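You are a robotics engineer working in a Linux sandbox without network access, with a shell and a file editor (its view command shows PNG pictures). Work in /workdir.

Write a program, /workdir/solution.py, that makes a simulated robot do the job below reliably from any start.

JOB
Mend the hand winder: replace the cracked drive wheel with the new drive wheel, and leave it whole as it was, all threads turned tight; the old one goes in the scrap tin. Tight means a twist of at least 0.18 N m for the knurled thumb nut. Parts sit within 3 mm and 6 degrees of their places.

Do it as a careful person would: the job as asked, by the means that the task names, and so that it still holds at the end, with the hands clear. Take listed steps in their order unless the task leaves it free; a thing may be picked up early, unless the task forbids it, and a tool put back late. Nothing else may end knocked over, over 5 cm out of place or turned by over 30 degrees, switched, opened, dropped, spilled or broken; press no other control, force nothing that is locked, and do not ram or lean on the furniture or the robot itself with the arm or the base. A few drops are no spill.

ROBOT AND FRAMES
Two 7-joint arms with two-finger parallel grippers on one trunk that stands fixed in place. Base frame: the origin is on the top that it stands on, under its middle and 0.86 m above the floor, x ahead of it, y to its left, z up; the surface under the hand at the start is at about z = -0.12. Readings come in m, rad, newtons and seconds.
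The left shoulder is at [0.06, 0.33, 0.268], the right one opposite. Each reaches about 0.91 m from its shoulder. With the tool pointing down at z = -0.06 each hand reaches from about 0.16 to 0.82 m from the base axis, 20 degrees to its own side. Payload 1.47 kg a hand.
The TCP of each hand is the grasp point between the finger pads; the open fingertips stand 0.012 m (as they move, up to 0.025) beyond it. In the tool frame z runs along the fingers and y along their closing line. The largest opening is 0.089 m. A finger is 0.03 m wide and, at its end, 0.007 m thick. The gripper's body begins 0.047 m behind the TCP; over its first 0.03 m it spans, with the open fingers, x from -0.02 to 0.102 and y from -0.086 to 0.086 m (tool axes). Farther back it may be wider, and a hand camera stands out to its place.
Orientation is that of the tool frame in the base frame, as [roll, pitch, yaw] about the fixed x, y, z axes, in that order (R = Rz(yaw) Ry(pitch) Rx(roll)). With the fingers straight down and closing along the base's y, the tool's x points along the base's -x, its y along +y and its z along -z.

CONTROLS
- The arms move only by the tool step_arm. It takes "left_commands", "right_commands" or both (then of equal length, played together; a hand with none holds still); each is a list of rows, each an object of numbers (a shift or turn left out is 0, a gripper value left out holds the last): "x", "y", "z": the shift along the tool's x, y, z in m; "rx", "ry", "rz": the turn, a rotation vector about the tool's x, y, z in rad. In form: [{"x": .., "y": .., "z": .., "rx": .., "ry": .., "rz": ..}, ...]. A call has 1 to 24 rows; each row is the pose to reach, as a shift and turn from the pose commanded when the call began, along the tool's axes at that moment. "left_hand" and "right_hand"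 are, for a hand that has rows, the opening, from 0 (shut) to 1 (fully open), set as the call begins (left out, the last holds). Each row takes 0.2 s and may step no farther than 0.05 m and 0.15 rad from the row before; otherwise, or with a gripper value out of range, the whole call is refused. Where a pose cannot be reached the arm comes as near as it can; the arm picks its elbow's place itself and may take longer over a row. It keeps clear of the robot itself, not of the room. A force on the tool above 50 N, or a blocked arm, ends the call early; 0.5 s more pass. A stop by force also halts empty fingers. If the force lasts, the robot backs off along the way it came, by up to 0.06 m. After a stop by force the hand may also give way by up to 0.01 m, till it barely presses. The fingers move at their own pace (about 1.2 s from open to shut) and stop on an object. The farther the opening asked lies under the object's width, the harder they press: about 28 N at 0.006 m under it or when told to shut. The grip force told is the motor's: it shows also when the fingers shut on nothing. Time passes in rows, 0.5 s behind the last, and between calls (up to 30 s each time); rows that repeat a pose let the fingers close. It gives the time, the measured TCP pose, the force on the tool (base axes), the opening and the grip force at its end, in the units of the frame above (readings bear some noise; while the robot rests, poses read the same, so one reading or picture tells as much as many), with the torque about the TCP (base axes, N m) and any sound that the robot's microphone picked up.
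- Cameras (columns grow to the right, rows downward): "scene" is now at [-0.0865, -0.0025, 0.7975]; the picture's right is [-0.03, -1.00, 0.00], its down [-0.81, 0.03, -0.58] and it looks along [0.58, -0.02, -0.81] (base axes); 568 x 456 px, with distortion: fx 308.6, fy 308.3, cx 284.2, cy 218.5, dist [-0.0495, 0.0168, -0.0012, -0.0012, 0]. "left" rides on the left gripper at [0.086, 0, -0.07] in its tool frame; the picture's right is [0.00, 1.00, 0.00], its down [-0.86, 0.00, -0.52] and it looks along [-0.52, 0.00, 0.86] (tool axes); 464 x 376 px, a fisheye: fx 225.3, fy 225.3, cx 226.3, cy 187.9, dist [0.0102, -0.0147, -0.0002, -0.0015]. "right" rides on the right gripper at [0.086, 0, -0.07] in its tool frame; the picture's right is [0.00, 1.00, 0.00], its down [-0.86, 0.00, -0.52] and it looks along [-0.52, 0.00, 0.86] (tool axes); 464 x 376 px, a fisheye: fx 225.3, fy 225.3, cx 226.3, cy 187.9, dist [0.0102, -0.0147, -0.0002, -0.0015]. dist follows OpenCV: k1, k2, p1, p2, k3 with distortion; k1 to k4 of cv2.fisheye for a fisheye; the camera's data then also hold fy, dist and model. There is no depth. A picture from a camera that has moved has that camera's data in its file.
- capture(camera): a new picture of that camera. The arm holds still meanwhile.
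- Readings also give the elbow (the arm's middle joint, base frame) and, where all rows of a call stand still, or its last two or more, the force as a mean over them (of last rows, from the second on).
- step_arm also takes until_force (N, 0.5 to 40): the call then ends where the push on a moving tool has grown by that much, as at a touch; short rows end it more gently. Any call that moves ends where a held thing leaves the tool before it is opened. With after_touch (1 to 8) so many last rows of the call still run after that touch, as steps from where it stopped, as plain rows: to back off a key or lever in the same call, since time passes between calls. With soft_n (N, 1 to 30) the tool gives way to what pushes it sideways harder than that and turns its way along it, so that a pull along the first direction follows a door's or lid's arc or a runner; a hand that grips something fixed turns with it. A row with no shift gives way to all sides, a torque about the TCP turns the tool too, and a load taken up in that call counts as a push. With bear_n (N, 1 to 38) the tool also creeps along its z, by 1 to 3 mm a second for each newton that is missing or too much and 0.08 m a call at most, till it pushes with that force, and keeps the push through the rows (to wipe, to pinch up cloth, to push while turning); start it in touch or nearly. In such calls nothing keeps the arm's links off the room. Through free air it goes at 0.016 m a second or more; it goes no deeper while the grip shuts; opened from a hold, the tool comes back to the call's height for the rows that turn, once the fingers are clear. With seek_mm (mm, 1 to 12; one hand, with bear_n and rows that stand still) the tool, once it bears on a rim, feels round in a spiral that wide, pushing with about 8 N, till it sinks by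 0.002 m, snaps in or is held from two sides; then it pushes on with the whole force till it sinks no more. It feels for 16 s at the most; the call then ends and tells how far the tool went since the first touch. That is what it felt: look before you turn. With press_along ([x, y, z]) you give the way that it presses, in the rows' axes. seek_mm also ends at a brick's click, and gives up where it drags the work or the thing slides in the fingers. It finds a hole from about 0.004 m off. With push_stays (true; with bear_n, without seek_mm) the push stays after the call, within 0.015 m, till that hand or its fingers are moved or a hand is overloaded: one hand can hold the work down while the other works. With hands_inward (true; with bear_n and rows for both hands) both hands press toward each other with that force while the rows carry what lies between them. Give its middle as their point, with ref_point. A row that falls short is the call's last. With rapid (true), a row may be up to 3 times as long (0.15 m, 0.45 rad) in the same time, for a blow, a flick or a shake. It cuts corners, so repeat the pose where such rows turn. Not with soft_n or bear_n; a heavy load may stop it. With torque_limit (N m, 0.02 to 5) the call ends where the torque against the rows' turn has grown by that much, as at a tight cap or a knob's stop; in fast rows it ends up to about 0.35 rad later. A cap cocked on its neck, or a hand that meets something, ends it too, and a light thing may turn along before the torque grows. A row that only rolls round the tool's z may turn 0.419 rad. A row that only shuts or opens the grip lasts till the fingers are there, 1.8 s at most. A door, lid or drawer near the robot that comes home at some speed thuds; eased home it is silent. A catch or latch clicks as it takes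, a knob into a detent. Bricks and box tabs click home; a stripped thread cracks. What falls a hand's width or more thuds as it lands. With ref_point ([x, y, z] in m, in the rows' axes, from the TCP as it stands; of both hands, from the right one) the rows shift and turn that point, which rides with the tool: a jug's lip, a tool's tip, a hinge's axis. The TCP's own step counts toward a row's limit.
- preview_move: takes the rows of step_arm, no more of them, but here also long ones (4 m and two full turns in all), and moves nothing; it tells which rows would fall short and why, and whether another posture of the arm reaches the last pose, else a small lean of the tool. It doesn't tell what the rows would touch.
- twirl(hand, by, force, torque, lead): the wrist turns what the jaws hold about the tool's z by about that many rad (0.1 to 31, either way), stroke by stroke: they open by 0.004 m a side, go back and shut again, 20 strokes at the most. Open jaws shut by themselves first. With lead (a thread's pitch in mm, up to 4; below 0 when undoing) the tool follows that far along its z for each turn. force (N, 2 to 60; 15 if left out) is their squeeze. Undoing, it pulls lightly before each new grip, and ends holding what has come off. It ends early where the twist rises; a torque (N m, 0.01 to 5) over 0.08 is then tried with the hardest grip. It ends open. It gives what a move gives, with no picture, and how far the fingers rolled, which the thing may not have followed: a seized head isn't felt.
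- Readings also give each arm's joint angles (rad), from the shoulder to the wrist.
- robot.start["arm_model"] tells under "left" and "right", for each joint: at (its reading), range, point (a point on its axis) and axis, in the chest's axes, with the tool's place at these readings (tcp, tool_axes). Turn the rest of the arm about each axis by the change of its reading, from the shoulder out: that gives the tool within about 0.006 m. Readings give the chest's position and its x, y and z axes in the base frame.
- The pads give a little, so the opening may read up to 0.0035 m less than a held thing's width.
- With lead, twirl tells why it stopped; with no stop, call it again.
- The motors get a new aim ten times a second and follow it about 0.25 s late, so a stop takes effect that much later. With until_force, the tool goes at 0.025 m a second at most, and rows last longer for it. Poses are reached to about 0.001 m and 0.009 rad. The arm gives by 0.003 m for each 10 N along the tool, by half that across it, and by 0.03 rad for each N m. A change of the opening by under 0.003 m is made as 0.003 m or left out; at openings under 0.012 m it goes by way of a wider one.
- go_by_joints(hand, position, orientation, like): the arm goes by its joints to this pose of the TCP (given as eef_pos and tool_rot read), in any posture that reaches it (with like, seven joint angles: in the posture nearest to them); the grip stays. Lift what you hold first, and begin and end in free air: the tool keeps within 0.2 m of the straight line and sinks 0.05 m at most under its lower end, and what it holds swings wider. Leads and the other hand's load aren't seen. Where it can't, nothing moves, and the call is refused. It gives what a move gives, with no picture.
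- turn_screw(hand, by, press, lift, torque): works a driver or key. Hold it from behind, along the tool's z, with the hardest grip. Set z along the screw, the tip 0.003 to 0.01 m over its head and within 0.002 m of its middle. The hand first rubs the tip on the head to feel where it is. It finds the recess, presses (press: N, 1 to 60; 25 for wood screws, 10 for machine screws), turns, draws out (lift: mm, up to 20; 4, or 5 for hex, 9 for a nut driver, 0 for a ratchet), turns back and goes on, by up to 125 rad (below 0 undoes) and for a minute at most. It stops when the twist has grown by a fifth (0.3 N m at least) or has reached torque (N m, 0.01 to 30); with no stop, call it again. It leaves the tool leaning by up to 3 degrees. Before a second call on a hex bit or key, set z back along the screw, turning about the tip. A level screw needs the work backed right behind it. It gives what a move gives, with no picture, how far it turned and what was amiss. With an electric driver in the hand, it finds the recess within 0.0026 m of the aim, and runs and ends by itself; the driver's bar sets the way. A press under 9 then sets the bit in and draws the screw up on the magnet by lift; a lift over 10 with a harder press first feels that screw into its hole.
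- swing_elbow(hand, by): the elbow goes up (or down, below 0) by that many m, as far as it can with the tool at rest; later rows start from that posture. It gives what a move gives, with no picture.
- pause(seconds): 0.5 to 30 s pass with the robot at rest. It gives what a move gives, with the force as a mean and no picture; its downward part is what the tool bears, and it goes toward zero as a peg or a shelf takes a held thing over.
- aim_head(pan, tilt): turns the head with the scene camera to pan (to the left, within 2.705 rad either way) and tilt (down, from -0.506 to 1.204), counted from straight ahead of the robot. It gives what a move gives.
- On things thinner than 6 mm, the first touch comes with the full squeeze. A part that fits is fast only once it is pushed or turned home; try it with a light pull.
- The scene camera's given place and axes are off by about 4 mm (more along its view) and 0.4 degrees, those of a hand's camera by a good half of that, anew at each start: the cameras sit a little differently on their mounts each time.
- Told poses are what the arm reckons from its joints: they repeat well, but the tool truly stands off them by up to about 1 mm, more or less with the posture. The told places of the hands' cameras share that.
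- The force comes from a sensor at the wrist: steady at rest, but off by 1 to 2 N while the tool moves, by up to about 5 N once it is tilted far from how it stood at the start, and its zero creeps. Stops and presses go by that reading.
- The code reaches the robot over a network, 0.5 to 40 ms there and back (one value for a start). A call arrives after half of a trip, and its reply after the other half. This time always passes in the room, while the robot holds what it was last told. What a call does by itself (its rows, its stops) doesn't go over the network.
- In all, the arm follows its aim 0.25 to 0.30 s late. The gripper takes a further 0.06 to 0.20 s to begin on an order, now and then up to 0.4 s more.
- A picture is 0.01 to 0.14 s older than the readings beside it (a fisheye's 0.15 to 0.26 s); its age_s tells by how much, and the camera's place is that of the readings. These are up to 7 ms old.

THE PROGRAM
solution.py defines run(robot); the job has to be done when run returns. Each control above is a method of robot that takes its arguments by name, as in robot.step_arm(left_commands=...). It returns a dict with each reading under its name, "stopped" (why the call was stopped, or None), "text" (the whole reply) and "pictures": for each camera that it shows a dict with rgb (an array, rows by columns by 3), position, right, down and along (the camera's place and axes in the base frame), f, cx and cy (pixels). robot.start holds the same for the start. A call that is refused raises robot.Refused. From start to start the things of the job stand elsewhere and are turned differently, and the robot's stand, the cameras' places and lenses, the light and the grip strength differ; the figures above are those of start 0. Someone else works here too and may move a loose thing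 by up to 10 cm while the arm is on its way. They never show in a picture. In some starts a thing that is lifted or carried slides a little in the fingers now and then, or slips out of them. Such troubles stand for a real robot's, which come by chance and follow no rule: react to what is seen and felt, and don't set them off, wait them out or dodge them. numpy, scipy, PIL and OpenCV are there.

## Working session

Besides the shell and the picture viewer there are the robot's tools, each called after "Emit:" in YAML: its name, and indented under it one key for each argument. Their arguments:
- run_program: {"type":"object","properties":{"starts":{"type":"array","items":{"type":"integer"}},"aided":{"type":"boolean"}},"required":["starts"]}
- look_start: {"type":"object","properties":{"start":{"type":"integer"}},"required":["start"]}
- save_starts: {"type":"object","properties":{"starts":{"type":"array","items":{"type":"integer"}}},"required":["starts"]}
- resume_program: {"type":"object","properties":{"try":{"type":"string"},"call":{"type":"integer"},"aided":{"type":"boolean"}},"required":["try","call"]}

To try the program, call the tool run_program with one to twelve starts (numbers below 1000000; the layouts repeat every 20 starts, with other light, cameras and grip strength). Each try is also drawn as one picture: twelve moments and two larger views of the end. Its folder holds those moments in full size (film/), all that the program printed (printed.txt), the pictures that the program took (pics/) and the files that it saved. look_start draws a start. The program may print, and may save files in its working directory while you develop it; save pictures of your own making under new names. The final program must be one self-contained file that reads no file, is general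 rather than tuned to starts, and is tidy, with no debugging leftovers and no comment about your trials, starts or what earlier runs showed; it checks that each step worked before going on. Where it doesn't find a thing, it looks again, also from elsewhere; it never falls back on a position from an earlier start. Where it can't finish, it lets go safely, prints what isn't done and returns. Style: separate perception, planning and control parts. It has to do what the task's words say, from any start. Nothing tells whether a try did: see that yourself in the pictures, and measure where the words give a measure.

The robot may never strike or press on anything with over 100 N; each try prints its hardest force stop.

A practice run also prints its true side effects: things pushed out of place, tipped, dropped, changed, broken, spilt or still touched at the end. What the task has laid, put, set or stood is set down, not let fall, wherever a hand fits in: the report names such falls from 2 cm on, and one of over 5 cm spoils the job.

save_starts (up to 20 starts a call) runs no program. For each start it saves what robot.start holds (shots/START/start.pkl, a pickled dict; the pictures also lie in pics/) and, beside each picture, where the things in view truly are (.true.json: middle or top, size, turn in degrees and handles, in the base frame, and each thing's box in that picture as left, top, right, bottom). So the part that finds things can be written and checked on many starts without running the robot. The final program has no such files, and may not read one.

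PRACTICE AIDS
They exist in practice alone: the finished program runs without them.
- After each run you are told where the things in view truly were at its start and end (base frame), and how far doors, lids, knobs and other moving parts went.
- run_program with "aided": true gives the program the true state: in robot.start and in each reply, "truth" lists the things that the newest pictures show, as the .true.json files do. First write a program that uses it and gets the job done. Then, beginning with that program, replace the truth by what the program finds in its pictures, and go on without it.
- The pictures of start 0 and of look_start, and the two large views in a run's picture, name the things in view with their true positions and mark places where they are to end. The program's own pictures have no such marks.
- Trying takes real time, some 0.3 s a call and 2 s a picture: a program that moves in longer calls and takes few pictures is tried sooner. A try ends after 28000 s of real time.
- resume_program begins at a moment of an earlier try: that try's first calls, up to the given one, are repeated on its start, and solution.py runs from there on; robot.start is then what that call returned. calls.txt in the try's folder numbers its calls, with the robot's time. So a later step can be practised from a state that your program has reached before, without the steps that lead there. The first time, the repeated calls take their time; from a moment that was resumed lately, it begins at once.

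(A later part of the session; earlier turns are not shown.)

```bash
cd /workdir && cat src/d_fit.py src/dc.py src/e_find.py
```

```text
@dataclass
class Body:
    """Rigidly joined solids at a pose, which a fit may change by about `slack`."""
    solids: list
    pose: np.ndarray
    slack: tuple = None    # shifts along and turns about its own axes; None if it only hides
    support: float = 0.0   # share of its outline that the last fit found in the pictures

    @property
    def top(self):
        return max(apply(self.pose, [*s.at, z])[2] for s in self.solids for z in (s.bottom, s.top))

    def beside(self, points):
        """How far each point lies outside the body's footprint."""
        local = apply(inverse(self.pose), points)
        return np.min([solid.beside(local) for solid in self.solids], axis=0)

    def distance(self, points):
        local = apply(inverse(self.pose), points)
        return np.min([solid.distance(local) for solid in self.solids], axis=0)


def outline_seen(view, body, others, creases=False):
    """A body's unhidden outline: points and normals in its frame, and the solid of each."""
    eye = apply(inverse(body.pose), view.eye)
    contours = [solid.contour(eye, creases) for solid in body.solids]
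    points, normals = (np.vstack(part) for part in zip(*contours))
    owner = np.repeat(np.arange(len(contours)), [len(c[0]) for c in contours])
    sight = apply(body.pose, points + 0.0005 * normals) - view.eye
    distance = np.linalg.norm(sight, axis=1)
    seen = view.shows(view.project(view.eye + sight))
    for other in [body, *others, *view.fingers()]:
        eye, rays = apply(inverse(other.pose), view.eye), unit(sight) @ other.pose[:3, :3]
        for k, solid in enumerate(other.solids):
            own = (owner == k) & (other is body and not solid.holes)
            seen &= own | (solid.hit(eye, rays) > distance - 0.002)
    return points[seen], normals[seen], owner[seen]


def in_picture(view, pose, points, normals):
    """Outline points as pixels, with the direction across the outline in the picture."""
    pixels = view.project(apply(pose, points))
    return pixels, unit(view.project(apply(pose, points + 0.0002 * normals)) - pixels)


def nearest_edges(view, pixels, across, reach):
    """For each pixel the offset to the likeliest colour edge across it, and its clearness."""
    step = 0.5
    offsets = np.arange(-reach - 2, reach + 2.1, step)
    profile = view.sample(view.rgb, pixels[:, None] + offsets[:, None] * across[:, None])
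    slope = np.linalg.norm(ndimage.gaussian_filter1d(profile, 1.2, axis=1, order=1), axis=2) / step
    before, here, after = slope[:, :-2], slope[:, 1:-1], slope[:, 2:]
    peak = (here >= before) & (here > after) & (np.abs(offsets[1:-1]) <= reach)
    merit = peak * np.sqrt(here) * np.exp(-(offsets[1:-1] / reach) ** 2)
    best = np.arange(len(pixels)), merit.argmax(axis=1)
    between = 0.5 * (before - after)[best] / np.minimum((before - 2 * here + after)[best], -1e-6)
    clearness = peak[best] * np.clip((here[best] - 4) / 16, 0, 1)
    offset = offsets[1:-1][best[1]] + step * np.clip(between, -1, 1)
    # A bright side glows a little into a dark one.
    inner, outer = (view.sample(view.rgb, pixels + (offset + k)[:, None] * across).mean(axis=1)
                    for k in (-2, 2))
    return offset - 0.45 * (inner - outer) / (inner + outer + 20), clearness


def edge_offsets(view, body, others, reach):
    """Outline points in the base frame, how a shift of each shows, and where its edge lies."""
    points, normals, _ = outline_seen(view, body, others)
    pixels, across = in_picture(view, body.pose, points, normals)
    points = apply(body.pose, points)
    effect = np.stack([np.sum((view.project(points + 1e-5 * axis) - pixels) * across, axis=1) / 1e-5
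                       for axis in np.eye(3)], axis=1)
    return (points, effect, *nearest_edges(view, pixels, across, reach))


def effect_of_step(levers, effect, axes):
    """How points' edges move with a shift along and a turn about the axes of a pose."""
    return np.c_[effect @ axes[:3, :3], np.cross(levers, effect) @ axes[:3, :3]]


MOUNT_SLACK = np.array([0.003] * 3 + [0.004] * 3)


def fit(views, bodies, reaches=(5, 4, 3, 2, 2), mount=None):
    """Move the bodies till their outlines lie on the pictures' edges.

    With `mount` the error of the camera's mount is fitted too, in place.
    """
    free = [b for b in bodies if b.slack is not None]
    slack = np.maximum(np.concatenate([b.slack for b in free] + [MOUNT_SLACK]), 1e-7)
    change = np.concatenate([np.zeros(6 * len(free)), np.zeros(6) if mount is None else mount])
    for reach in reaches:
        rows, offsets, clearness, owner = [], [], [], []
        for view in views:
            for k, body in enumerate(free):
                points, effect, offset, clear = edge_offsets(
                    view, body, [b for b in bodies if b is not body], reach)
                row = np.zeros((len(points), len(slack)))
                row[:, 6 * k:6 * k + 6] = effect_of_step(points - body.pose[:3, 3], effect, body.pose)
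                if mount is not None:
                    row[:, -6:] = -effect_of_step(points - view.eye, effect, view.tool)
                for pile, more in zip((rows, offsets, clearness, owner),
                                      (row, offset, clear, np.full(len(points), k))):
                    pile.append(more)
        rows, offsets, clearness, owner = map(np.concatenate, (rows, offsets, clearness, owner))
        step = np.zeros(len(slack))
        for width in (reach, reach / 2, reach / 4):
            weight = 0.5 * clearness / (1 + ((offsets - rows @ step) / width) ** 2) ** 2
            step = np.linalg.solve((rows.T * weight) @ rows + np.diag(slack ** -2),
                                   (rows.T * weight) @ offsets - change / slack ** 2)
        change += step
        found = (clearness > 0.2) & (np.abs(offsets - rows @ step) < 1.0)
        for k, body in enumerate(free):
            body.pose = nudged(body.pose, step[6 * k:6 * k + 6], body.pose)
            body.support = found[owner == k].sum() / max(np.sum(owner == k), 15)
        if mount is not None:
            mount += step[-6:]
            for view in views:
                view.remount(mount)
import numpy as np, pickle
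from scipy.spatial.transform import Rotation as Rot
def rz(a): return Rot.from_euler('z',a).as_matrix()
def ry(a): return Rot.from_euler('y',a).as_matrix()
def wrap(a): return (a+np.pi)%(2*np.pi)-np.pi
FLIP=np.diag([1.,-1,-1])
def down(yaw,pitch=0): return rz(yaw)@FLIP@ry(pitch)
LOG=[]
class Arm:
    def __init__(s,robot,hand,st):
        s.r=robot;s.h=hand;s.st=st; s.sync()
        m=robot.start['arm_model'][hand]
        s.sh=np.array(m['point'][0])+robot.start['chest position']; s.sg=np.sign(m['axis'][6][2])
    def sync(s): s.cp=s.p;s.cR=s.R
    def upd(s,r): s.st.update(r); return s.st
    def g(s,k): return s.st[s.h+'_'+k]
    @property
    def p(s): return np.array(s.g('eef_pos'))
    @property
    def R(s): return Rot.from_euler('xyz',s.g('tool_rot')).as_matrix()
    @property
    def rho(s): return s.sg*s.g('joint angles')[6]
    def az(s,p): return np.arctan2(p[1]-s.sh[1],p[0]-s.sh[0])
    def play(s,poses,grip=None,**kw):
        for i in range(0,len(poses),24):
            ch=poses[i:i+24]
            rows=[dict(zip(['x','y','z','rx','ry','rz'],map(float,np.r_[s.cR.T@(p-s.cp),Rot.from_matrix(s.cR.T@R).as_rotvec()]))) for p,R in ch]
            a={s.h+'_commands':rows}
            if grip is not None: a[s.h+'_hand']=float(min(1,grip/0.0888))
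            r=s.upd(s.r.step_arm(**a,**kw))
            s.cp,s.cR=ch[-1]
            if r['stopped']:
                s.sync()
                if 'as was asked' not in r['stopped']: print('STOP',s.h,r['time'],r['stopped'])
                return r
        return r
    def line(s,p0,R0,p,R,step=0.04,turn=None):
        if turn is None: turn=0
        rv=Rot.from_matrix(R0.T@rz(-turn)@R).as_rotvec()
        n=max(1,int(np.ceil(max(np.linalg.norm(p-p0)/step,(np.linalg.norm(rv)+abs(turn))/0.14))))
        return [(p0+(p-p0)*k/n,rz(turn*k/n)@R0@Rot.from_rotvec(rv*k/n).as_matrix()) for k in range(1,n+1)]
    def go(s,p,R=None,step=0.04,hold=0,**kw):
        p=np.array(p,float); R=s.cR if R is None else R
        return s.play(s.line(s.cp,s.cR,p,R,step)+[(p,R)]*hold,**kw)
    def roll(s,a,hold=0,**kw):
        n=int(np.ceil(abs(a)/0.41))
        po=[(s.cp,s.cR@rz(a*k/n)) for k in range(1,n+1)]
        return s.play(po+po[-1:]*hold,**kw)
    def travel(s,p,R,z,**kw):
        p=np.array(p,float)
        if s.cp[2]<z-0.002: s.go([*s.cp[:2],z])
        yaw=np.arctan2(R[1,0],R[0,0]); y0=np.arctan2(s.cR[1,0],s.cR[0,0])
        rho=wrap(yaw-s.az(p)); want=rho-s.rho+wrap(s.az(p)-s.az(s.cp)); turn=want+wrap(yaw-y0-want)
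        if abs(rho-s.rho)>0.7 and abs(turn)>0.7 and s.cR[2,2]<-0.99:
            s.roll(-(rho-s.rho))
            y1=np.arctan2(s.cR[1,0],s.cR[0,0]); turn=wrap(yaw-y1)
        top=np.array([*p[:2],max(z,p[2])])
        return s.play(s.line(s.cp,s.cR,top,R,turn=turn)+s.line(top,R,p,R)+[(p,R)],**kw)
    def grip(s,gap): return s.play([(s.cp,s.cR)],grip=gap)
    def cap(s,name,cam=None):
        r=s.upd(s.r.capture(camera=cam or s.h)); c=cam or s.h
        LOG.append(dict(name=name,cam=c,pic=r['pictures'][c],p=s.p,R=s.R,gap=s.g('finger_gap'),truth=r.get('truth'),time=r['time'],cp=s.cp))
        for t in r.get('truth',[]):
            if 'centre' in t and 'size' in t: s.st.setdefault('T',{})[t['name']]=t
        return r
def run(robot):
    try: main(robot)
    finally: pickle.dump(LOG,open('log.pkl','wb'))
def main(robot):
    st=dict(robot.start); st['T']={t['name']:t for t in st['truth'] if 'centre' in t and 'size' in t}; T=st['T']
    L=Arm(robot,'left',st);Rr=Arm(robot,'right',st)
    W=np.array(T['winder base']['centre']); z0=T['winder base']['foot_top_z'][0]; sg=np.sign(W[1])
    U=np.array([0,sg,0.]); V=np.array([-sg,0,0.]); O=np.array([*W[:2],z0]); Z=np.array([0,0,1.])
    A,B=(L,Rr) if sg>0 else (Rr,L)
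    def rest(a,first=False):
        s=1 if a.h=='left' else -1
        a.travel([0.36,s*0.48,z0+0.36],down(-s*np.pi/2),z0+0.36 if first else z0+0.3)
    rest(L,True);rest(Rr,True)
    A.cap('scene0','scene')
    d=O-[-0.087,0,0.8]; robot.aim_head(pan=float(np.arctan2(d[1],d[0])),tilt=float(min(1.2,np.arctan2(-d[2],np.hypot(d[0],d[1])))))
    A.cap('scene1','scene')
    yaw=np.arctan2(-U[1],-U[0]); R=down(yaw)
    def calib(a,tag):
        a.travel(O+Z*0.22,R,z0+0.3); a.cap(tag+'_hi')
        a.go(O+Z*0.145,hold=1); a.cap(tag+'_0')
        r0=a.rho; done=0
        for k,rho in enumerate([-2.4,-0.8,0.8,2.4]):
            a.roll(-(rho-a.rho),hold=1); a.cap(f'{tag}_r{k}')
        a.roll(-(r0-a.rho)); a.go(O+Z*0.145,R)
    calib(A,'calA')
    core=O-U*0.0285
    A.go(core+Z*0.16,grip=0.0,hold=5); A.cap('shut'); A.go(core+Z*0.145); r=A.go(core+Z*0.13,step=0.001,until_force=2); print('touch core',A.p-O,A.g('contact_force'))
    def fine(a,p,tag):
        for k in range(3):
            e=a.p-p; print('   fine',tag,k,np.round(e*1e3,1))
            if k<2: a.go(a.cp-e*(1.0 if tag[0]=='c' else 0.6))
    def pick(a,name,p,R,h,w,tag):
        a.travel(p+Z*(h+0.06),R,z0+0.15,grip=w+0.02); a.cap(tag+'_look')
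        t=T[name]; q=np.array([*t['centre'][:2],p[2]])
        if np.linalg.norm(q-p)>0.004: print('MOVED',name,q-p,t['tilt']); p=q; a.go(p+Z*(h+0.06),hold=1); a.cap(tag+'_look2')
        a.go(p+Z*h,hold=1); fine(a,p+Z*h,tag); a.cap(tag+'_at'); a.grip(0); a.cap(tag+'_grip')
        print('gripped',tag,a.g('finger_gap'),a.g('grip_force'),a.g('contact_force')); rel(a,name)
        a.go(a.cp+Z*0.03,step=0.01); a.go([*a.cp[:2],z0+0.15]); a.cap(tag+'_up'); rel(a,name)
    def rel(a,name):
        t=T[name]; print('    rel',name,np.round(a.R.T@(np.array(t['centre'])-a.p)*1e3,1),t['yaw'],t['tilt'],a.g('finger_gap'),st['time'])
    def put(a,name,p,R,h,w,tag):
        a.travel(p+Z*(h+0.012),R,z0+0.15); a.cap(tag+'_over'); rel(a,name)
        a.go(p+Z*(h-0.006),step=0.003,until_force=3); print('put',tag,np.round(a.p-p-Z*h,4)); a.grip(w+0.02); a.go([*a.cp[:2],z0+0.15],hold=1); a.cap(tag+'_left')
    s1=O+U*0.25+V*0.03; s2=O+U*0.17+V*0.03
    A.go(core+Z*0.16,grip=0.05)
    pick(A,'winding core',core+Z*0.05,R,0.048,0.029,'core'); put(A,'winding core',s1,R,0.048,0.029,'core')
    pick(A,'hand crank',O+U*0.0285+Z*0.05,R,0.024,0.054,'krank'); put(A,'hand crank',s2,R,0.024,0.054,'krank')
    for k,s in enumerate([1,-1]):
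        A.travel(O+U*0.09*s+Z*0.12,R,z0+0.12,grip=0.04); A.cap(f'nut{k}_look'); A.go(O+U*0.09*s+Z*0.077,hold=1); A.cap(f'nut{k}_at')
    A.go(A.cp+Z*0.06)
    pick(A,'hand crank',s2,R,0.024,0.054,'krank2'); put(A,'hand crank',s2+V*0.02,R,0.024,0.054,'krank2')
    pick(A,'winding core',s1,R,0.048,0.029,'core2'); put(A,'winding core',s1+V*0.02,R,0.048,0.029,'core2')
    A.go(A.cp+Z*0.05,grip=0.09); rest(A)
    calib(B,'calB')
    tin=np.array([*T['scrap tin']['centre'][:2],z0])
    B.travel(tin+Z*0.15,R,z0+0.15); B.cap('tin')
    w=np.array([*T['drive wheel']['centre'][:2],z0]); dist=np.linalg.norm((w-B.sh)[:2]); print('wheel dist',dist)
    Rw=down(B.az(w),0.25) if dist>0.66 else down(B.az(w))
    print('tool z',Rw[:,2])
    pick(B,'drive wheel',w,Rw,0.050,0.03,'wheel'); put(B,'drive wheel',O-U*0.19+V*0.03,Rw,0.050,0.03,'wheel')
    rest(B); A.cap('scene2','scene')


def match(view, body, others, shifts=np.zeros((1, 3)), rough=False, creases=False):
    """For each shift of the body, how well its edges and colours match (0 to 1)."""
    points, normals, owner = outline_seen(view, body, others, creases)
    if len(points) < 20:
        return np.zeros(len(shifts))
    some = np.linspace(0, len(points) - 1, min(len(points), 70)).astype(int)
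    points, owner = points[some], owner[some]
    _, across = in_picture(view, body.pose, points, normals[some])
    pixels = view.project(apply(body.pose, points) + shifts[:, None])
    last = np.array(view.rgb.shape[1::-1]) - 1
    (columns, rows), (inner_columns, inner_rows) = (
        np.moveaxis(np.clip(np.rint(p), 0, last).astype(int), -1, 0)
        for p in (pixels, pixels - (2.5 if view.fisheye else 1.5) * across))
    direction = np.rint(np.arctan2(across[:, 1], across[:, 0]) * 8 / np.pi).astype(int) % 8
    colour = np.empty(rows.shape)
    for k in set(owner):
        on = owner == k
        colour[:, on] = view.likeness[body.solids[k].colour][inner_rows[:, on], inner_columns[:, on]]
    edge = (view.rough_edges if rough else view.edges)[direction, rows, columns]
    return np.mean(view.shows(pixels) * (0.15 + 0.85 * colour) * (0.2 + 0.8 * edge), axis=1)


def search(view, solids, guesses, radius, others=(), likely=None):
    """The best match of the solids within `radius` of any guessed pose: (score, pose).

    `likely` weighs places, from 0 to 1.
    """
    best = 0.0, guesses[0]
    for guess in guesses:
        distance = np.linalg.norm(guess[:3, 3] - view.eye)
        cell = min(radius, 0.08 * distance)
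        shifts = lattice(cell, 1.5 * distance / view.focal[0])
        for centre in lattice(radius - 0.01 * cell, 2 * cell):
            pose = shifted(guess, centre)
            weights = likely(pose[:3, 3] + shifts) if likely else 1.0
            if np.max(weights) > best[0]:
                scores = weights * match(view, Body(solids, pose), others, shifts)
                if scores.max() > best[0]:
                    best = scores.max(), shifted(pose, shifts[scores.argmax()])
    return best


def turned(pose, angles):
    """The pose turned in place about the vertical by each of the angles."""
    return [frame(pose[:3, 3], turn(UP * angle) @ pose[:3, :3]) for angle in angles]


def find_winder(view, solids):
    """The whole winder anywhere within the arms' reach, found by its blue base."""
    count, labels = cv2.connectedComponents((view.likeness["blue"] > 0.5).astype(np.uint8))
    sizes = np.bincount(labels.ravel())
    found = []
    for label in [k for k in np.argsort(-sizes) if k > 0 and sizes[k] > 40][:12]:
        pixels = np.argwhere(labels == label)[:, ::-1]
        guesses = []
        for level in np.arange(-0.35, 0.25, 0.05):
            points = view.on_level(pixels, level + 0.01)
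            way = np.linalg.svd(points - points.mean(axis=0), full_matrices=False)[2][0]
            if 0.12 < np.ptp(points @ way) < 0.28 and np.linalg.norm(points.mean(axis=0)) < 1.0:
                guess = upright(points.mean(axis=0) - 0.01 * UP, np.arctan2(way[1], way[0]))
                guesses += turned(guess, [k + side for k in (-0.12, 0, 0.12) for side in (0, np.pi)])
        if guesses:
            body = Body(solids, search(view, solids, guesses, 0.06)[1], (0.03, 0.03, 0.05, 0, 0, 0.2))
            fit([view], [body], (3, 3, 2, 2, 2))
            found.append((match(view, body, ())[0], body.pose))
    return max(found, key=lambda f: f[0], default=(0.0, None))


LOOKING = 0.15         # how high over the board the hand looks round
CELL = 0.004           # of the grid on which a fallen part is sought


def colour_hulls(views, colours, known, places):
    """For each colour, how well the views agree that something unknown of it fills each place."""
    hulls = dict.fromkeys(colours, 0.0)
    for view in views:
        shape = view.rgb[::2, ::2].shape[:2]
        rays = view.rays(2 * np.indices(shape).reshape(2, -1).T[:, ::-1])
        pixels = view.project(places)
        at = tuple(np.clip(np.rint(pixels[..., 1 - k] / 2), 0, shape[k] - 1).astype(int) for k in (0, 1))
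        depths = dict.fromkeys(view.likeness, np.full(len(rays), np.inf))
        for body in known + view.fingers():
            eye, turned_rays = apply(inverse(body.pose), view.eye), rays @ body.pose[:3, :3]
            for solid in body.solids:
                depths[solid.colour] = np.minimum(depths[solid.colour], solid.hit(eye, turned_rays))
        nearest = np.min(list(depths.values()), axis=0).reshape(shape)
        in_sight = view.shows(pixels) & (nearest[at] > np.linalg.norm(places - view.eye, axis=-1))
        for colour in colours:
            taken = ndimage.binary_dilation(np.isfinite(depths[colour]).reshape(shape))
            vote = np.where(in_sight & ~taken[at], view.likeness[colour][::2, ::2][at], 0.5)
            hulls[colour] = hulls[colour] + vote / len(views)
    return hulls


def lies(part):
    """Turns that cover the ways in which a part may lie."""
    if part.solids is PLATE:
        return [turn(yaw * UP) @ turn([0, pitch, 0]) @ turn([roll, 0, 0]) for yaw in circle(72)[:36]
                for pitch in np.linspace(-0.6, 0.6, 7) for roll in circle(16)[:8] - np.pi / 2]
    return [turn(tilt * np.array([np.cos(way), np.sin(way), 0])) @ turn(spin * UP)
            for tilt in np.linspace(0, np.pi, 13) for way in circle(max(round(24 * np.sin(tilt)), 1))
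            for spin in circle(12 if part.solids is CRANK else 1)]


def fallen_guesses(views, part, known, likely):
    """Poses below the views in which a part fills the hulls of its colours, best first."""
    shape = np.array([126, 126, 40])
    corner = views[0].tool[:3, 3] - [0.25, 0.25, LOOKING + 0.02]
    places = corner + CELL * np.moveaxis(np.indices(shape), 0, -1)
    hulls = {colour: hull * likely(places) for colour, hull in
             colour_hulls(views, {s.colour for s in part.solids}, known, places).items()}
    seeds = np.argsort(-ndimage.uniform_filter(hulls[part.trunk.colour], 3), axis=None)[:3000]
    probes = [(hulls[s.colour], points - part.middle, weight)
              for s in part.solids for points, weight in zip(s.probes(), (1, -0.3))]
    guesses = []
    for axes in lies(part):
        fill = 0
        for hull, points, weight in probes:
            steps = np.rint(points @ axes.T / CELL).astype(int) @ [shape[1] * shape[2], shape[2], 1]
            fill += weight * hull.take(seeds + steps[:, None], mode="clip").mean(axis=0)
        middle = places.reshape(-1, 3)[seeds[fill.argmax()]]
        guesses.append((fill.max(), frame(middle - axes @ part.middle, axes)))
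    return best_first(guesses)


def hunt(views, part, known, floor, likely):
    """A part that may lie in any way, from views all round: (score, pose).

    `floor` gives the height of the board or the table under points.
    """
    def resting(pose):
        """1 for a pose in which the part is borne up, less for one in which it would fall."""
        points = apply(pose, part.skin)
        gaps = np.min([points[:, 2] - floor(points), *(body.distance(points) for body in known)], axis=0)
        feet = points[gaps < max(gaps.min(), 0) + 0.003] - apply(pose, part.middle)
        overhang = max(np.min(feet[:, :2] @ [np.cos(a), np.sin(a)]) for a in circle(24))
        return 1 - 0.3 * ramp(abs(gaps.min()), 0.001, 0.005) - 0.1 * ramp(overhang, 0.002, 0.006)

    def levelled(pose):
        middle = apply(pose, part.middle)
        return upright([*middle[:2], floor(middle)], yaw_of(pose))

    def placed(pose):
        shifts = np.vstack([lattice(0.006, 0.003) + z * UP for z in np.linspace(-0.01, 0.01, 5)])
        scores = sum(match(view, Body(part.solids, pose), known, shifts, True, True) for view in views)
        pose = shifted(pose, shifts[scores.argmax()])
        return scores.max() * resting(pose) ** 0.5, pose

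    def fitted(pose):
        body = Body(part.solids, pose, (0.004, 0.004, 0.004, 0.15, 0.15, 0.15))
        fit(views, [body, *known], (8, 6, 4, 3, 2, 2))
        score = np.mean([match(view, body, known, creases=True) for view in views])
        return score * resting(body.pose), body.pose

    guesses = fallen_guesses(views, part, known, likely)[:200]
    guesses += [] if part.pose is None else [levelled(part.pose)]
    poses = best_first(map(fitted, best_first(map(placed, guesses))[:10]))[:3]
    poses.append(placed(levelled(poses[0]))[1])
    if part.solids is PLATE:    # its two large holes may have been taken for each other
        poses += [placed(pose @ frame((x, 0, 0)))[1] for pose in poses[::3] for x in (-2 * AXLE, 2 * AXLE)]
    return max(map(fitted, poses), key=lambda found: found[0])
```

```bash
cd /workdir && cat src/f_bench.py src/h_arm.py
```

```text
STANDING = (0.004, 0.004, 0, 0, 0, 0.08)      # slack of a thing that stands on a known level
PLAY = (0.0007, 0.0007, 0, 0, 0, 0.005)       # slack of a part on its seat
LEANING = (0.004, 0.004, 0.003, 0.2, 0.2, 0)  # slack of a wheel that hangs over an edge
GRIPPED = (0.002, 0.002, 0, 0, 0, 0.03)       # slack of a part that the fingers have just shut on
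SLIDING = (0.003, 0.003, 0.004, 0.02, 0.02, 0.1)


class Bench:
    """What is known of the things on the bench, kept up to date from pictures."""

    def __init__(self):
        self.parts = winder_parts()
        self.winder = self.board = self.tin = None

    @property
    def level(self):
        return self.winder[2, 3]

    def parts_in(self, *states):
        return [p for p in self.parts.values() if p.state in states]

    def winder_solids(self):
        return BASE + [s for p in self.parts_in(State.SEATED) for s in p.on_seat()]

    def loose_bodies(self, but=None):
        bodies = [Body(p.solids, p.pose) for p in self.parts_in(State.LOOSE, State.FALLEN, State.SCRAPPED)
                  if p is not but]
        return bodies + ([] if self.tin is None or but is TIN else [Body(TIN, self.tin)])

    def bodies(self, but=None):
        """All that is known to stand on the bench or to be held, but for one thing."""
        return [Body(BASE, self.winder), *self.loose_bodies(but),
                *[Body(p.solids, p.pose) for p in self.parts_in(State.SEATED) if p is not but]]

    def move_winder(self, pose):
        self.winder = pose
        for part in self.parts_in(State.SEATED):
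            part.pose = pose @ part.seat

    def off_board(self, points):
        """How far each point lies outside the board's edge; below 0 inside it."""
        return np.max(np.abs(apply(inverse(self.board), points)[..., :2]) - BOARD_HALF, axis=-1)

    def floor(self, points):
        return self.level - BOARD_THICK * (self.off_board(points) > 0)

    def near_board(self, points):
        """How likely each place is for a part; the leaflet beside the board shows parts too."""
        return 1 - 0.5 * ramp(self.off_board(points), 0.025, 0.05)

    def spot_winder(self, view):
        """Find the winder roughly, from afar."""
        score, pose = find_winder(view, self.winder_solids())
        if score > 0.45:
            self.move_winder(pose)
        return score > 0.45

    def range_winder(self, view):
        """Find the winder's place and height with a hand's camera."""
        solids = self.winder_solids()
        guesses = [guess for z in np.arange(-0.06, 0.061, 0.02)
                   for guess in turned(shifted(self.winder, z * UP), (-0.05, 0, 0.05))]
        body = Body(solids, search(view, solids, guesses, 0.05)[1], (0.01, 0.01, 0.02, 0, 0, 0.1))
        fit([view], [body])
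        if body.support > 0.6:
            self.move_winder(body.pose)
        return body.support > 0.6

    def fit_winder(self, views, mount=None):
        """Update the winder, and maybe the error of the camera's mount, from views all round."""
        body = Body(self.winder_solids(), self.winder, STANDING)
        fit(views, [body, *self.loose_bodies()], (10, 8, 6, 5, 4, 3, 2, 2), mount)
        if body.support > 0.65:
            self.move_winder(body.pose)
        return body.support > 0.65

    def see_winder(self, view):
        """Update the winder and the parts on it; False if the picture doesn't show it."""
        solids, others = self.winder_solids(), self.loose_bodies()
        for angles, radius in (((-0.04, 0, 0.04), 0.008), (circle(60), 0.12)):
            score, pose = search(view, solids, turned(self.winder, angles), radius, others)
            whole = Body(solids, pose, STANDING)
            fit([view], [whole, *others])
            if whole.support > 0.55 and score > 0.3:
                base = Body(BASE, whole.pose, PLAY)
                seated = [Body(p.solids, whole.pose @ p.seat, PLAY) for p in self.parts_in(State.SEATED)]
                fit([view], [base, *seated, *others], (2, 2))
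                self.winder = base.pose
                for part, body in zip(self.parts_in(State.SEATED), seated):
                    part.pose = body.pose
                return True
        return False

    def height_over_seat(self, view, part):
        """How far a part stands above its seat; None if it isn't seen about there."""
        others, seat = self.bodies(part), self.winder @ part.seat
        guesses = [shifted(seat, z * UP) for z in np.arange(0, part.rim + 0.002, 0.002)]
        score, pose = search(view, part.solids, guesses, 0.001, others)
        body = Body(part.solids, pose, (0.0005, 0.0005, 0.003, 0, 0, 0.05))
        fit([view], [body, *others], (3, 2, 2))
        return body.pose[2, 3] - seat[2, 3] if body.support > 0.45 and score > 0.3 else None

    def vacant(self, others):
        """A test for places on or near the board that none of the other things takes up."""
        def test(points):
            clear = np.min([body.beside(points) for body in others], axis=0) > 0.008
            return clear & (self.off_board(points) < 0.1)
        return test

    def see_layout(self, view):
        """Find the board, the tin and the new wheel in a head picture of the known winder."""
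        solids = self.winder_solids()
        winder = Body(solids, search(view, solids, [self.winder], 0.03)[1], STANDING)
        fit([view], [winder], (2, 2, 2))
        view.pose = shifted(view.pose, self.winder[:3, 3] - winder.pose[:3, 3])
        board = Body(BOARD, search(view, BOARD, turned(self.winder, circle(120)[:60]), 0.07)[1],
                     (0.02, 0.02, 0, 0, 0, 0.05))
        fit([view], [board], (4, 3, 2, 2))
        if board.support < 0.45:
            return False
        self.board = board.pose
        if not self.spot_tin(view):
            return False
        self.spot_wheel(view, self.parts["new"])
        return True

    def spot_tin(self, view):
        others = self.bodies(TIN)
        score, pose = search(view, TIN_RIM, turned(self.board, circle(36)[:9]), 0.4, others,
                             lambda points: self.vacant(others)(points) & (self.off_board(points) < 0))
        if score > 0.6:
            self.tin = pose
        return score > 0.6

    def see_tin(self, view):
        others = self.bodies(TIN)
        for angles, radius in (((-0.1, 0, 0.1), 0.015), (circle(48)[:12], 0.13)):
            score, pose = search(view, TIN_RIM, turned(self.tin, angles), radius, others,
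                                 self.vacant([Body(BASE, self.winder)]))
            body = Body(TIN_RIM, pose, STANDING)
            fit([view], [body, *others])
            if score + body.support > 1.25:
                self.tin = body.pose
                return True
        return False

    def spot_wheel(self, view, wheel):
        """Find the new wheel roughly, anywhere about the board, in a picture from afar."""
        others = self.bodies(wheel)
        score, pose = search(view, wheel.solids, [self.board], 0.42, others,
                             lambda points: self.vacant(others)(points) * self.near_board(points))
        if score > 0.35:
            wheel.pose, wheel.state = pose, State.LOOSE

    def standing(self, pose):
        return upright([*pose[:2, 3], self.level], yaw_of(pose))

    def see_part(self, view, part):
        """Update a loose part's pose; False if the picture doesn't show it."""
        others = self.bodies(part)
        angles = circle(60)[:30] - np.pi / 2 if part.solids is PLATE else [0]
        for guesses, radius in (([part.pose], 0.015), (turned(self.standing(part.pose), angles), 0.13)):
            score, pose = search(view, part.solids, guesses, radius, others, self.vacant(others))
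            if part.solids is CRANK:
                score, pose = search(view, CRANK, turned(pose, circle(36)), 0.003, others)
            elif part.slim and self.off_board(pose[:3, 3]) > -0.008:
                score, pose = search(view, part.solids, self.edge_stances(pose), 0.02, others)
            body = Body(part.solids, pose, LEANING if lean_of(pose) > 0.1 else STANDING)
            fit([view], [body, *others])
            if score > 0.3 and body.support > 0.5:
                part.pose = body.pose
                return True
        return False

    def edge_stances(self, pose):
        """How a part may stand about the board's edge: on the board, leaning, or on the table."""
        place, off = pose[:3, 3], self.off_board(pose[:3, 3])
        outward = unit(np.array([self.off_board(place + 0.001 * axis) - off for axis in np.eye(3)]))
        stances = [(0, 0)] * int(off < 0.01) + [(BOARD_THICK, 0)] * int(off > 0.012)
        stances += [(0.002, lean) for lean in (0.22, 0.33, 0.44) if off < 0.035]
        return [frame([*place[:2], self.level - drop], turn(np.cross(UP, outward) * lean))
                for drop, lean in stances]

    def see_round(self, views, held):
        """Check the things below views from all round, and hunt in them for lost parts."""
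        for view in views:
            if self.fit_winder(views) or self.see_winder(view):
                break
        for view in views:
            if apart(self.tin, view.tool) > 0.25 or self.see_tin(view):
                break
        lost = self.parts_in(State.LOST)
        for part in self.parts_in(State.LOOSE, State.FALLEN):
            if part is not held and apart(part.pose, views[0].tool) < 0.2:
                body, others = Body(part.solids, part.pose), self.bodies(part)
                if np.mean([match(view, body, others, lattice(0.002, 0.001)) for view in views], 0).max() < 0.5:
                    part.state = State.LOST
                    lost.append(part)
        for part in lost:
            score, pose = hunt(views, part, self.bodies(part), self.floor, self.near_board)
            if score > 0.5:
                self.note_found(part, pose)

    def note_found(self, part, pose):
        if part.solids is PLATE:    # it looks the same from both sides and from both ends
            flips = [frame(part.middle, axes) @ frame(-part.middle)
                     for axes in map(np.diag, ([1, 1, 1], [1, -1, -1], [-1, 1, -1], [-1, -1, 1]))]
            pose = max((pose @ flip for flip in flips), key=lambda p: p[2, 2] + p[:3, 0] @ part.pose[:3, 0])
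        seat, points = self.winder @ part.seat, apply(pose, part.skin)
        room = min(body.beside(points).min() for body in self.bodies(part))
        part.pose, part.state = pose, State.FALLEN
        if part.solids is OLD_WHEEL and TIN[0].beside(apply(inverse(self.tin), points)).max() < 0.002:
            part.state = State.SCRAPPED
        elif lean_of(pose) < 0.2:
            if apart(pose, seat) < 0.003 and pose[2, 3] < seat[2, 3] + 0.0075:
                part.pose, part.state = seat, State.SEATED
            elif pose[2, 3] < self.level + 0.003 and room > 0.015 and self.off_board(points).max() < 0:
                part.pose, part.state = self.standing(pose), State.LOOSE

    def see_held(self, view, part, in_hand, slack, sinkings=(0,)):
        """A held part's pose in the tool's frame, from a guess and how far it may have sunk; or None."""
        found = []
        for sinking in sinkings:
            body = Body(part.solids, shifted(view.tool @ in_hand, -sinking * UP), slack)
            fit([view], [body], (6, 5, 4, 3, 2, 2))
            found.append((body.support - 10 * sinking, body))
        body = best_first(found)[0]
        return inverse(view.tool) @ body.pose if body.support > 0.4 else None

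    def see_grip(self, view, part):
        """Note how a part that still stands at its known height sits between the fingers."""
        in_hand = self.see_held(view, part, part.in_hand, GRIPPED)
        part.in_hand = part.in_hand if in_hand is None else in_hand
        part.looks = self.see_held(view, part, part.in_hand, SLIDING)

    def see_slide(self, view, part):
        """Follow a held part that has slid in the fingers since the last picture of it."""
        if part.looks is not None:
            looks = self.see_held(view, part, part.looks, SLIDING, (0, 0.004, 0.008))
            if looks is None:
                return False
            now, before = (view.project(apply(view.tool @ pose, part.corners)) for pose in (looks, part.looks))
            if np.linalg.norm(now - before, axis=1).max() > 2:    # pixels; less comes from the background
                part.in_hand, part.looks = looks @ inverse(part.looks) @ part.in_hand, looks
                part.pose = view.tool @ part.in_hand
        return True


# ======================================================================================
# Control
# ======================================================================================

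FULL_GAP = 0.0888
FULL_ROLL = 2.95       # how far the wrist rolls either way


class Arm:
    """One arm with its gripper and its camera."""

    def __init__(self, robot, readings, side):
        self.robot, self.readings, self.side = robot, readings, side
        model = robot.start["arm_model"][side]
        self.shoulder = np.add(model["point"][1], robot.start["chest position"])
        self.roll_sign = np.sign(model["axis"][6][2])
        self.camera = inverse(self.pose) @ camera_pose(robot.start["pictures"][side])    # on the tool
        self.mount = None    # the error of that pose, once it is known
        self.held = None     # the part that it carries
        self.pinch = 0.0     # the opening at which the fingers last closed on something
        self.snaps = 0       # how often something was heard to snap home

    def reading(self, name):
        return np.array(self.readings[f"{self.side}_{name}"])

    @property
    def pose(self):
        return frame(self.reading("eef_pos"), Rotation.from_euler("xyz", self.reading("tool_rot")).as_matrix())

    @property
    def gap(self):
        return self.reading("finger_gap")

    @property
    def load(self):
        return -self.reading("contact_force")[2]

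    @property
    def roll(self):
        return self.roll_sign * self.reading("joint angles")[6]

    def step(self, rows, gap=None, **options):
        """Play rows of shifts and turns; True if they ended at the force or twist asked."""
        options[f"{self.side}_commands"] = [dict(zip(("x", "y", "z", "rx", "ry", "rz"), map(float, row)))
                                            for row in rows]
        if gap is not None:
            options[f"{self.side}_hand"] = float(min(gap / FULL_GAP, 1))
        self.readings.update(self.robot.step_arm(**options))
        self.snaps += "snap" in self.readings["text"].partition("heard")[2]
        part, stopped = self.held, self.readings["stopped"]
        if part:
            part.pose = self.pose @ part.in_hand
            if self.gap < self.pinch / 2 or "left the tool" in (stopped or ""):
                self.held, part.state = None, State.LOST
                raise Trouble(f"the {part.name} slipped out of the fingers")
        if stopped and "asked" not in stopped:
            raise Trouble(stopped)
        return bool(stopped)

    def move(self, goal, step=0.04, gap=None, **options):
        """Go straight to a pose, swinging the way round that the wrist allows."""
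        start = self.pose
        sweep = wrap(bearing(self.shoulder, goal) - bearing(self.shoulder, start))
        swing = wrap(self.roll + yaw_of(goal) - yaw_of(start) - sweep) - self.roll + sweep
        poses = straight(start, goal, step, swing)
        for first in range(0, len(poses), 24):
            rows = [inverse(self.pose) @ pose for pose in poses[first:first + 24]]
            if self.step([[*row[:3, 3], *rotvec(row[:3, :3])] for row in rows], gap, **options):
                return True
        return False

    def feel(self, goal, force=5):
        """Go gently to a pose; True if something stops the hand on the way."""
        distance = np.linalg.norm(goal[:3, 3] - self.pose[:3, 3])
        return self.move(goal, max(distance / 20, 0.002), until_force=force)

    def spin(self, angle, rise=0.0, **options):
        """Roll the hand anticlockwise as seen from above, rising as it goes."""
        count = int(abs(angle) / 0.41) + 1
        return self.step(np.outer(np.arange(1, count + 1) / count, (0, 0, -rise, 0, 0, -angle)), **options)

    def open(self, gap):
        self.held = None
        self.step([np.zeros(6)], gap)

    def shut(self):
        self.step([np.zeros(6)], 0)

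    def shut_on(self, part, width=None):
        self.shut()
        self.pinch = self.gap
        if abs(self.gap - (width or part.width)) > 0.004:
            raise Trouble(f"the fingers did not close on the {part.name}")

    def tighten(self, torque):
        """Turn a gripped nut on, by a turn at most; True if it took the twist.  It ends open."""
        self.readings.update(self.robot.twirl(hand=self.side, by=6, force=30, torque=torque, lead=1))
        return "torque asked" in (self.readings["stopped"] or "")

    def raise_elbow(self):
        """Bring the elbow back up if it has swung to one side, where it would hang low."""
        out = unit(np.cross(UP, wrist_from(self.shoulder, self.pose)))
        if abs((self.reading("elbow") - self.shoulder) @ out) > 0.08:
            self.readings.update(self.robot.swing_elbow(hand=self.side, by=0.2))

    def look(self):
        self.step([np.zeros(6)])
        view = View(self.robot.capture(camera=self.side)["pictures"][self.side], self.pose, self.camera, self.gap)
        return view if self.mount is None else view.remount(self.mount)
```

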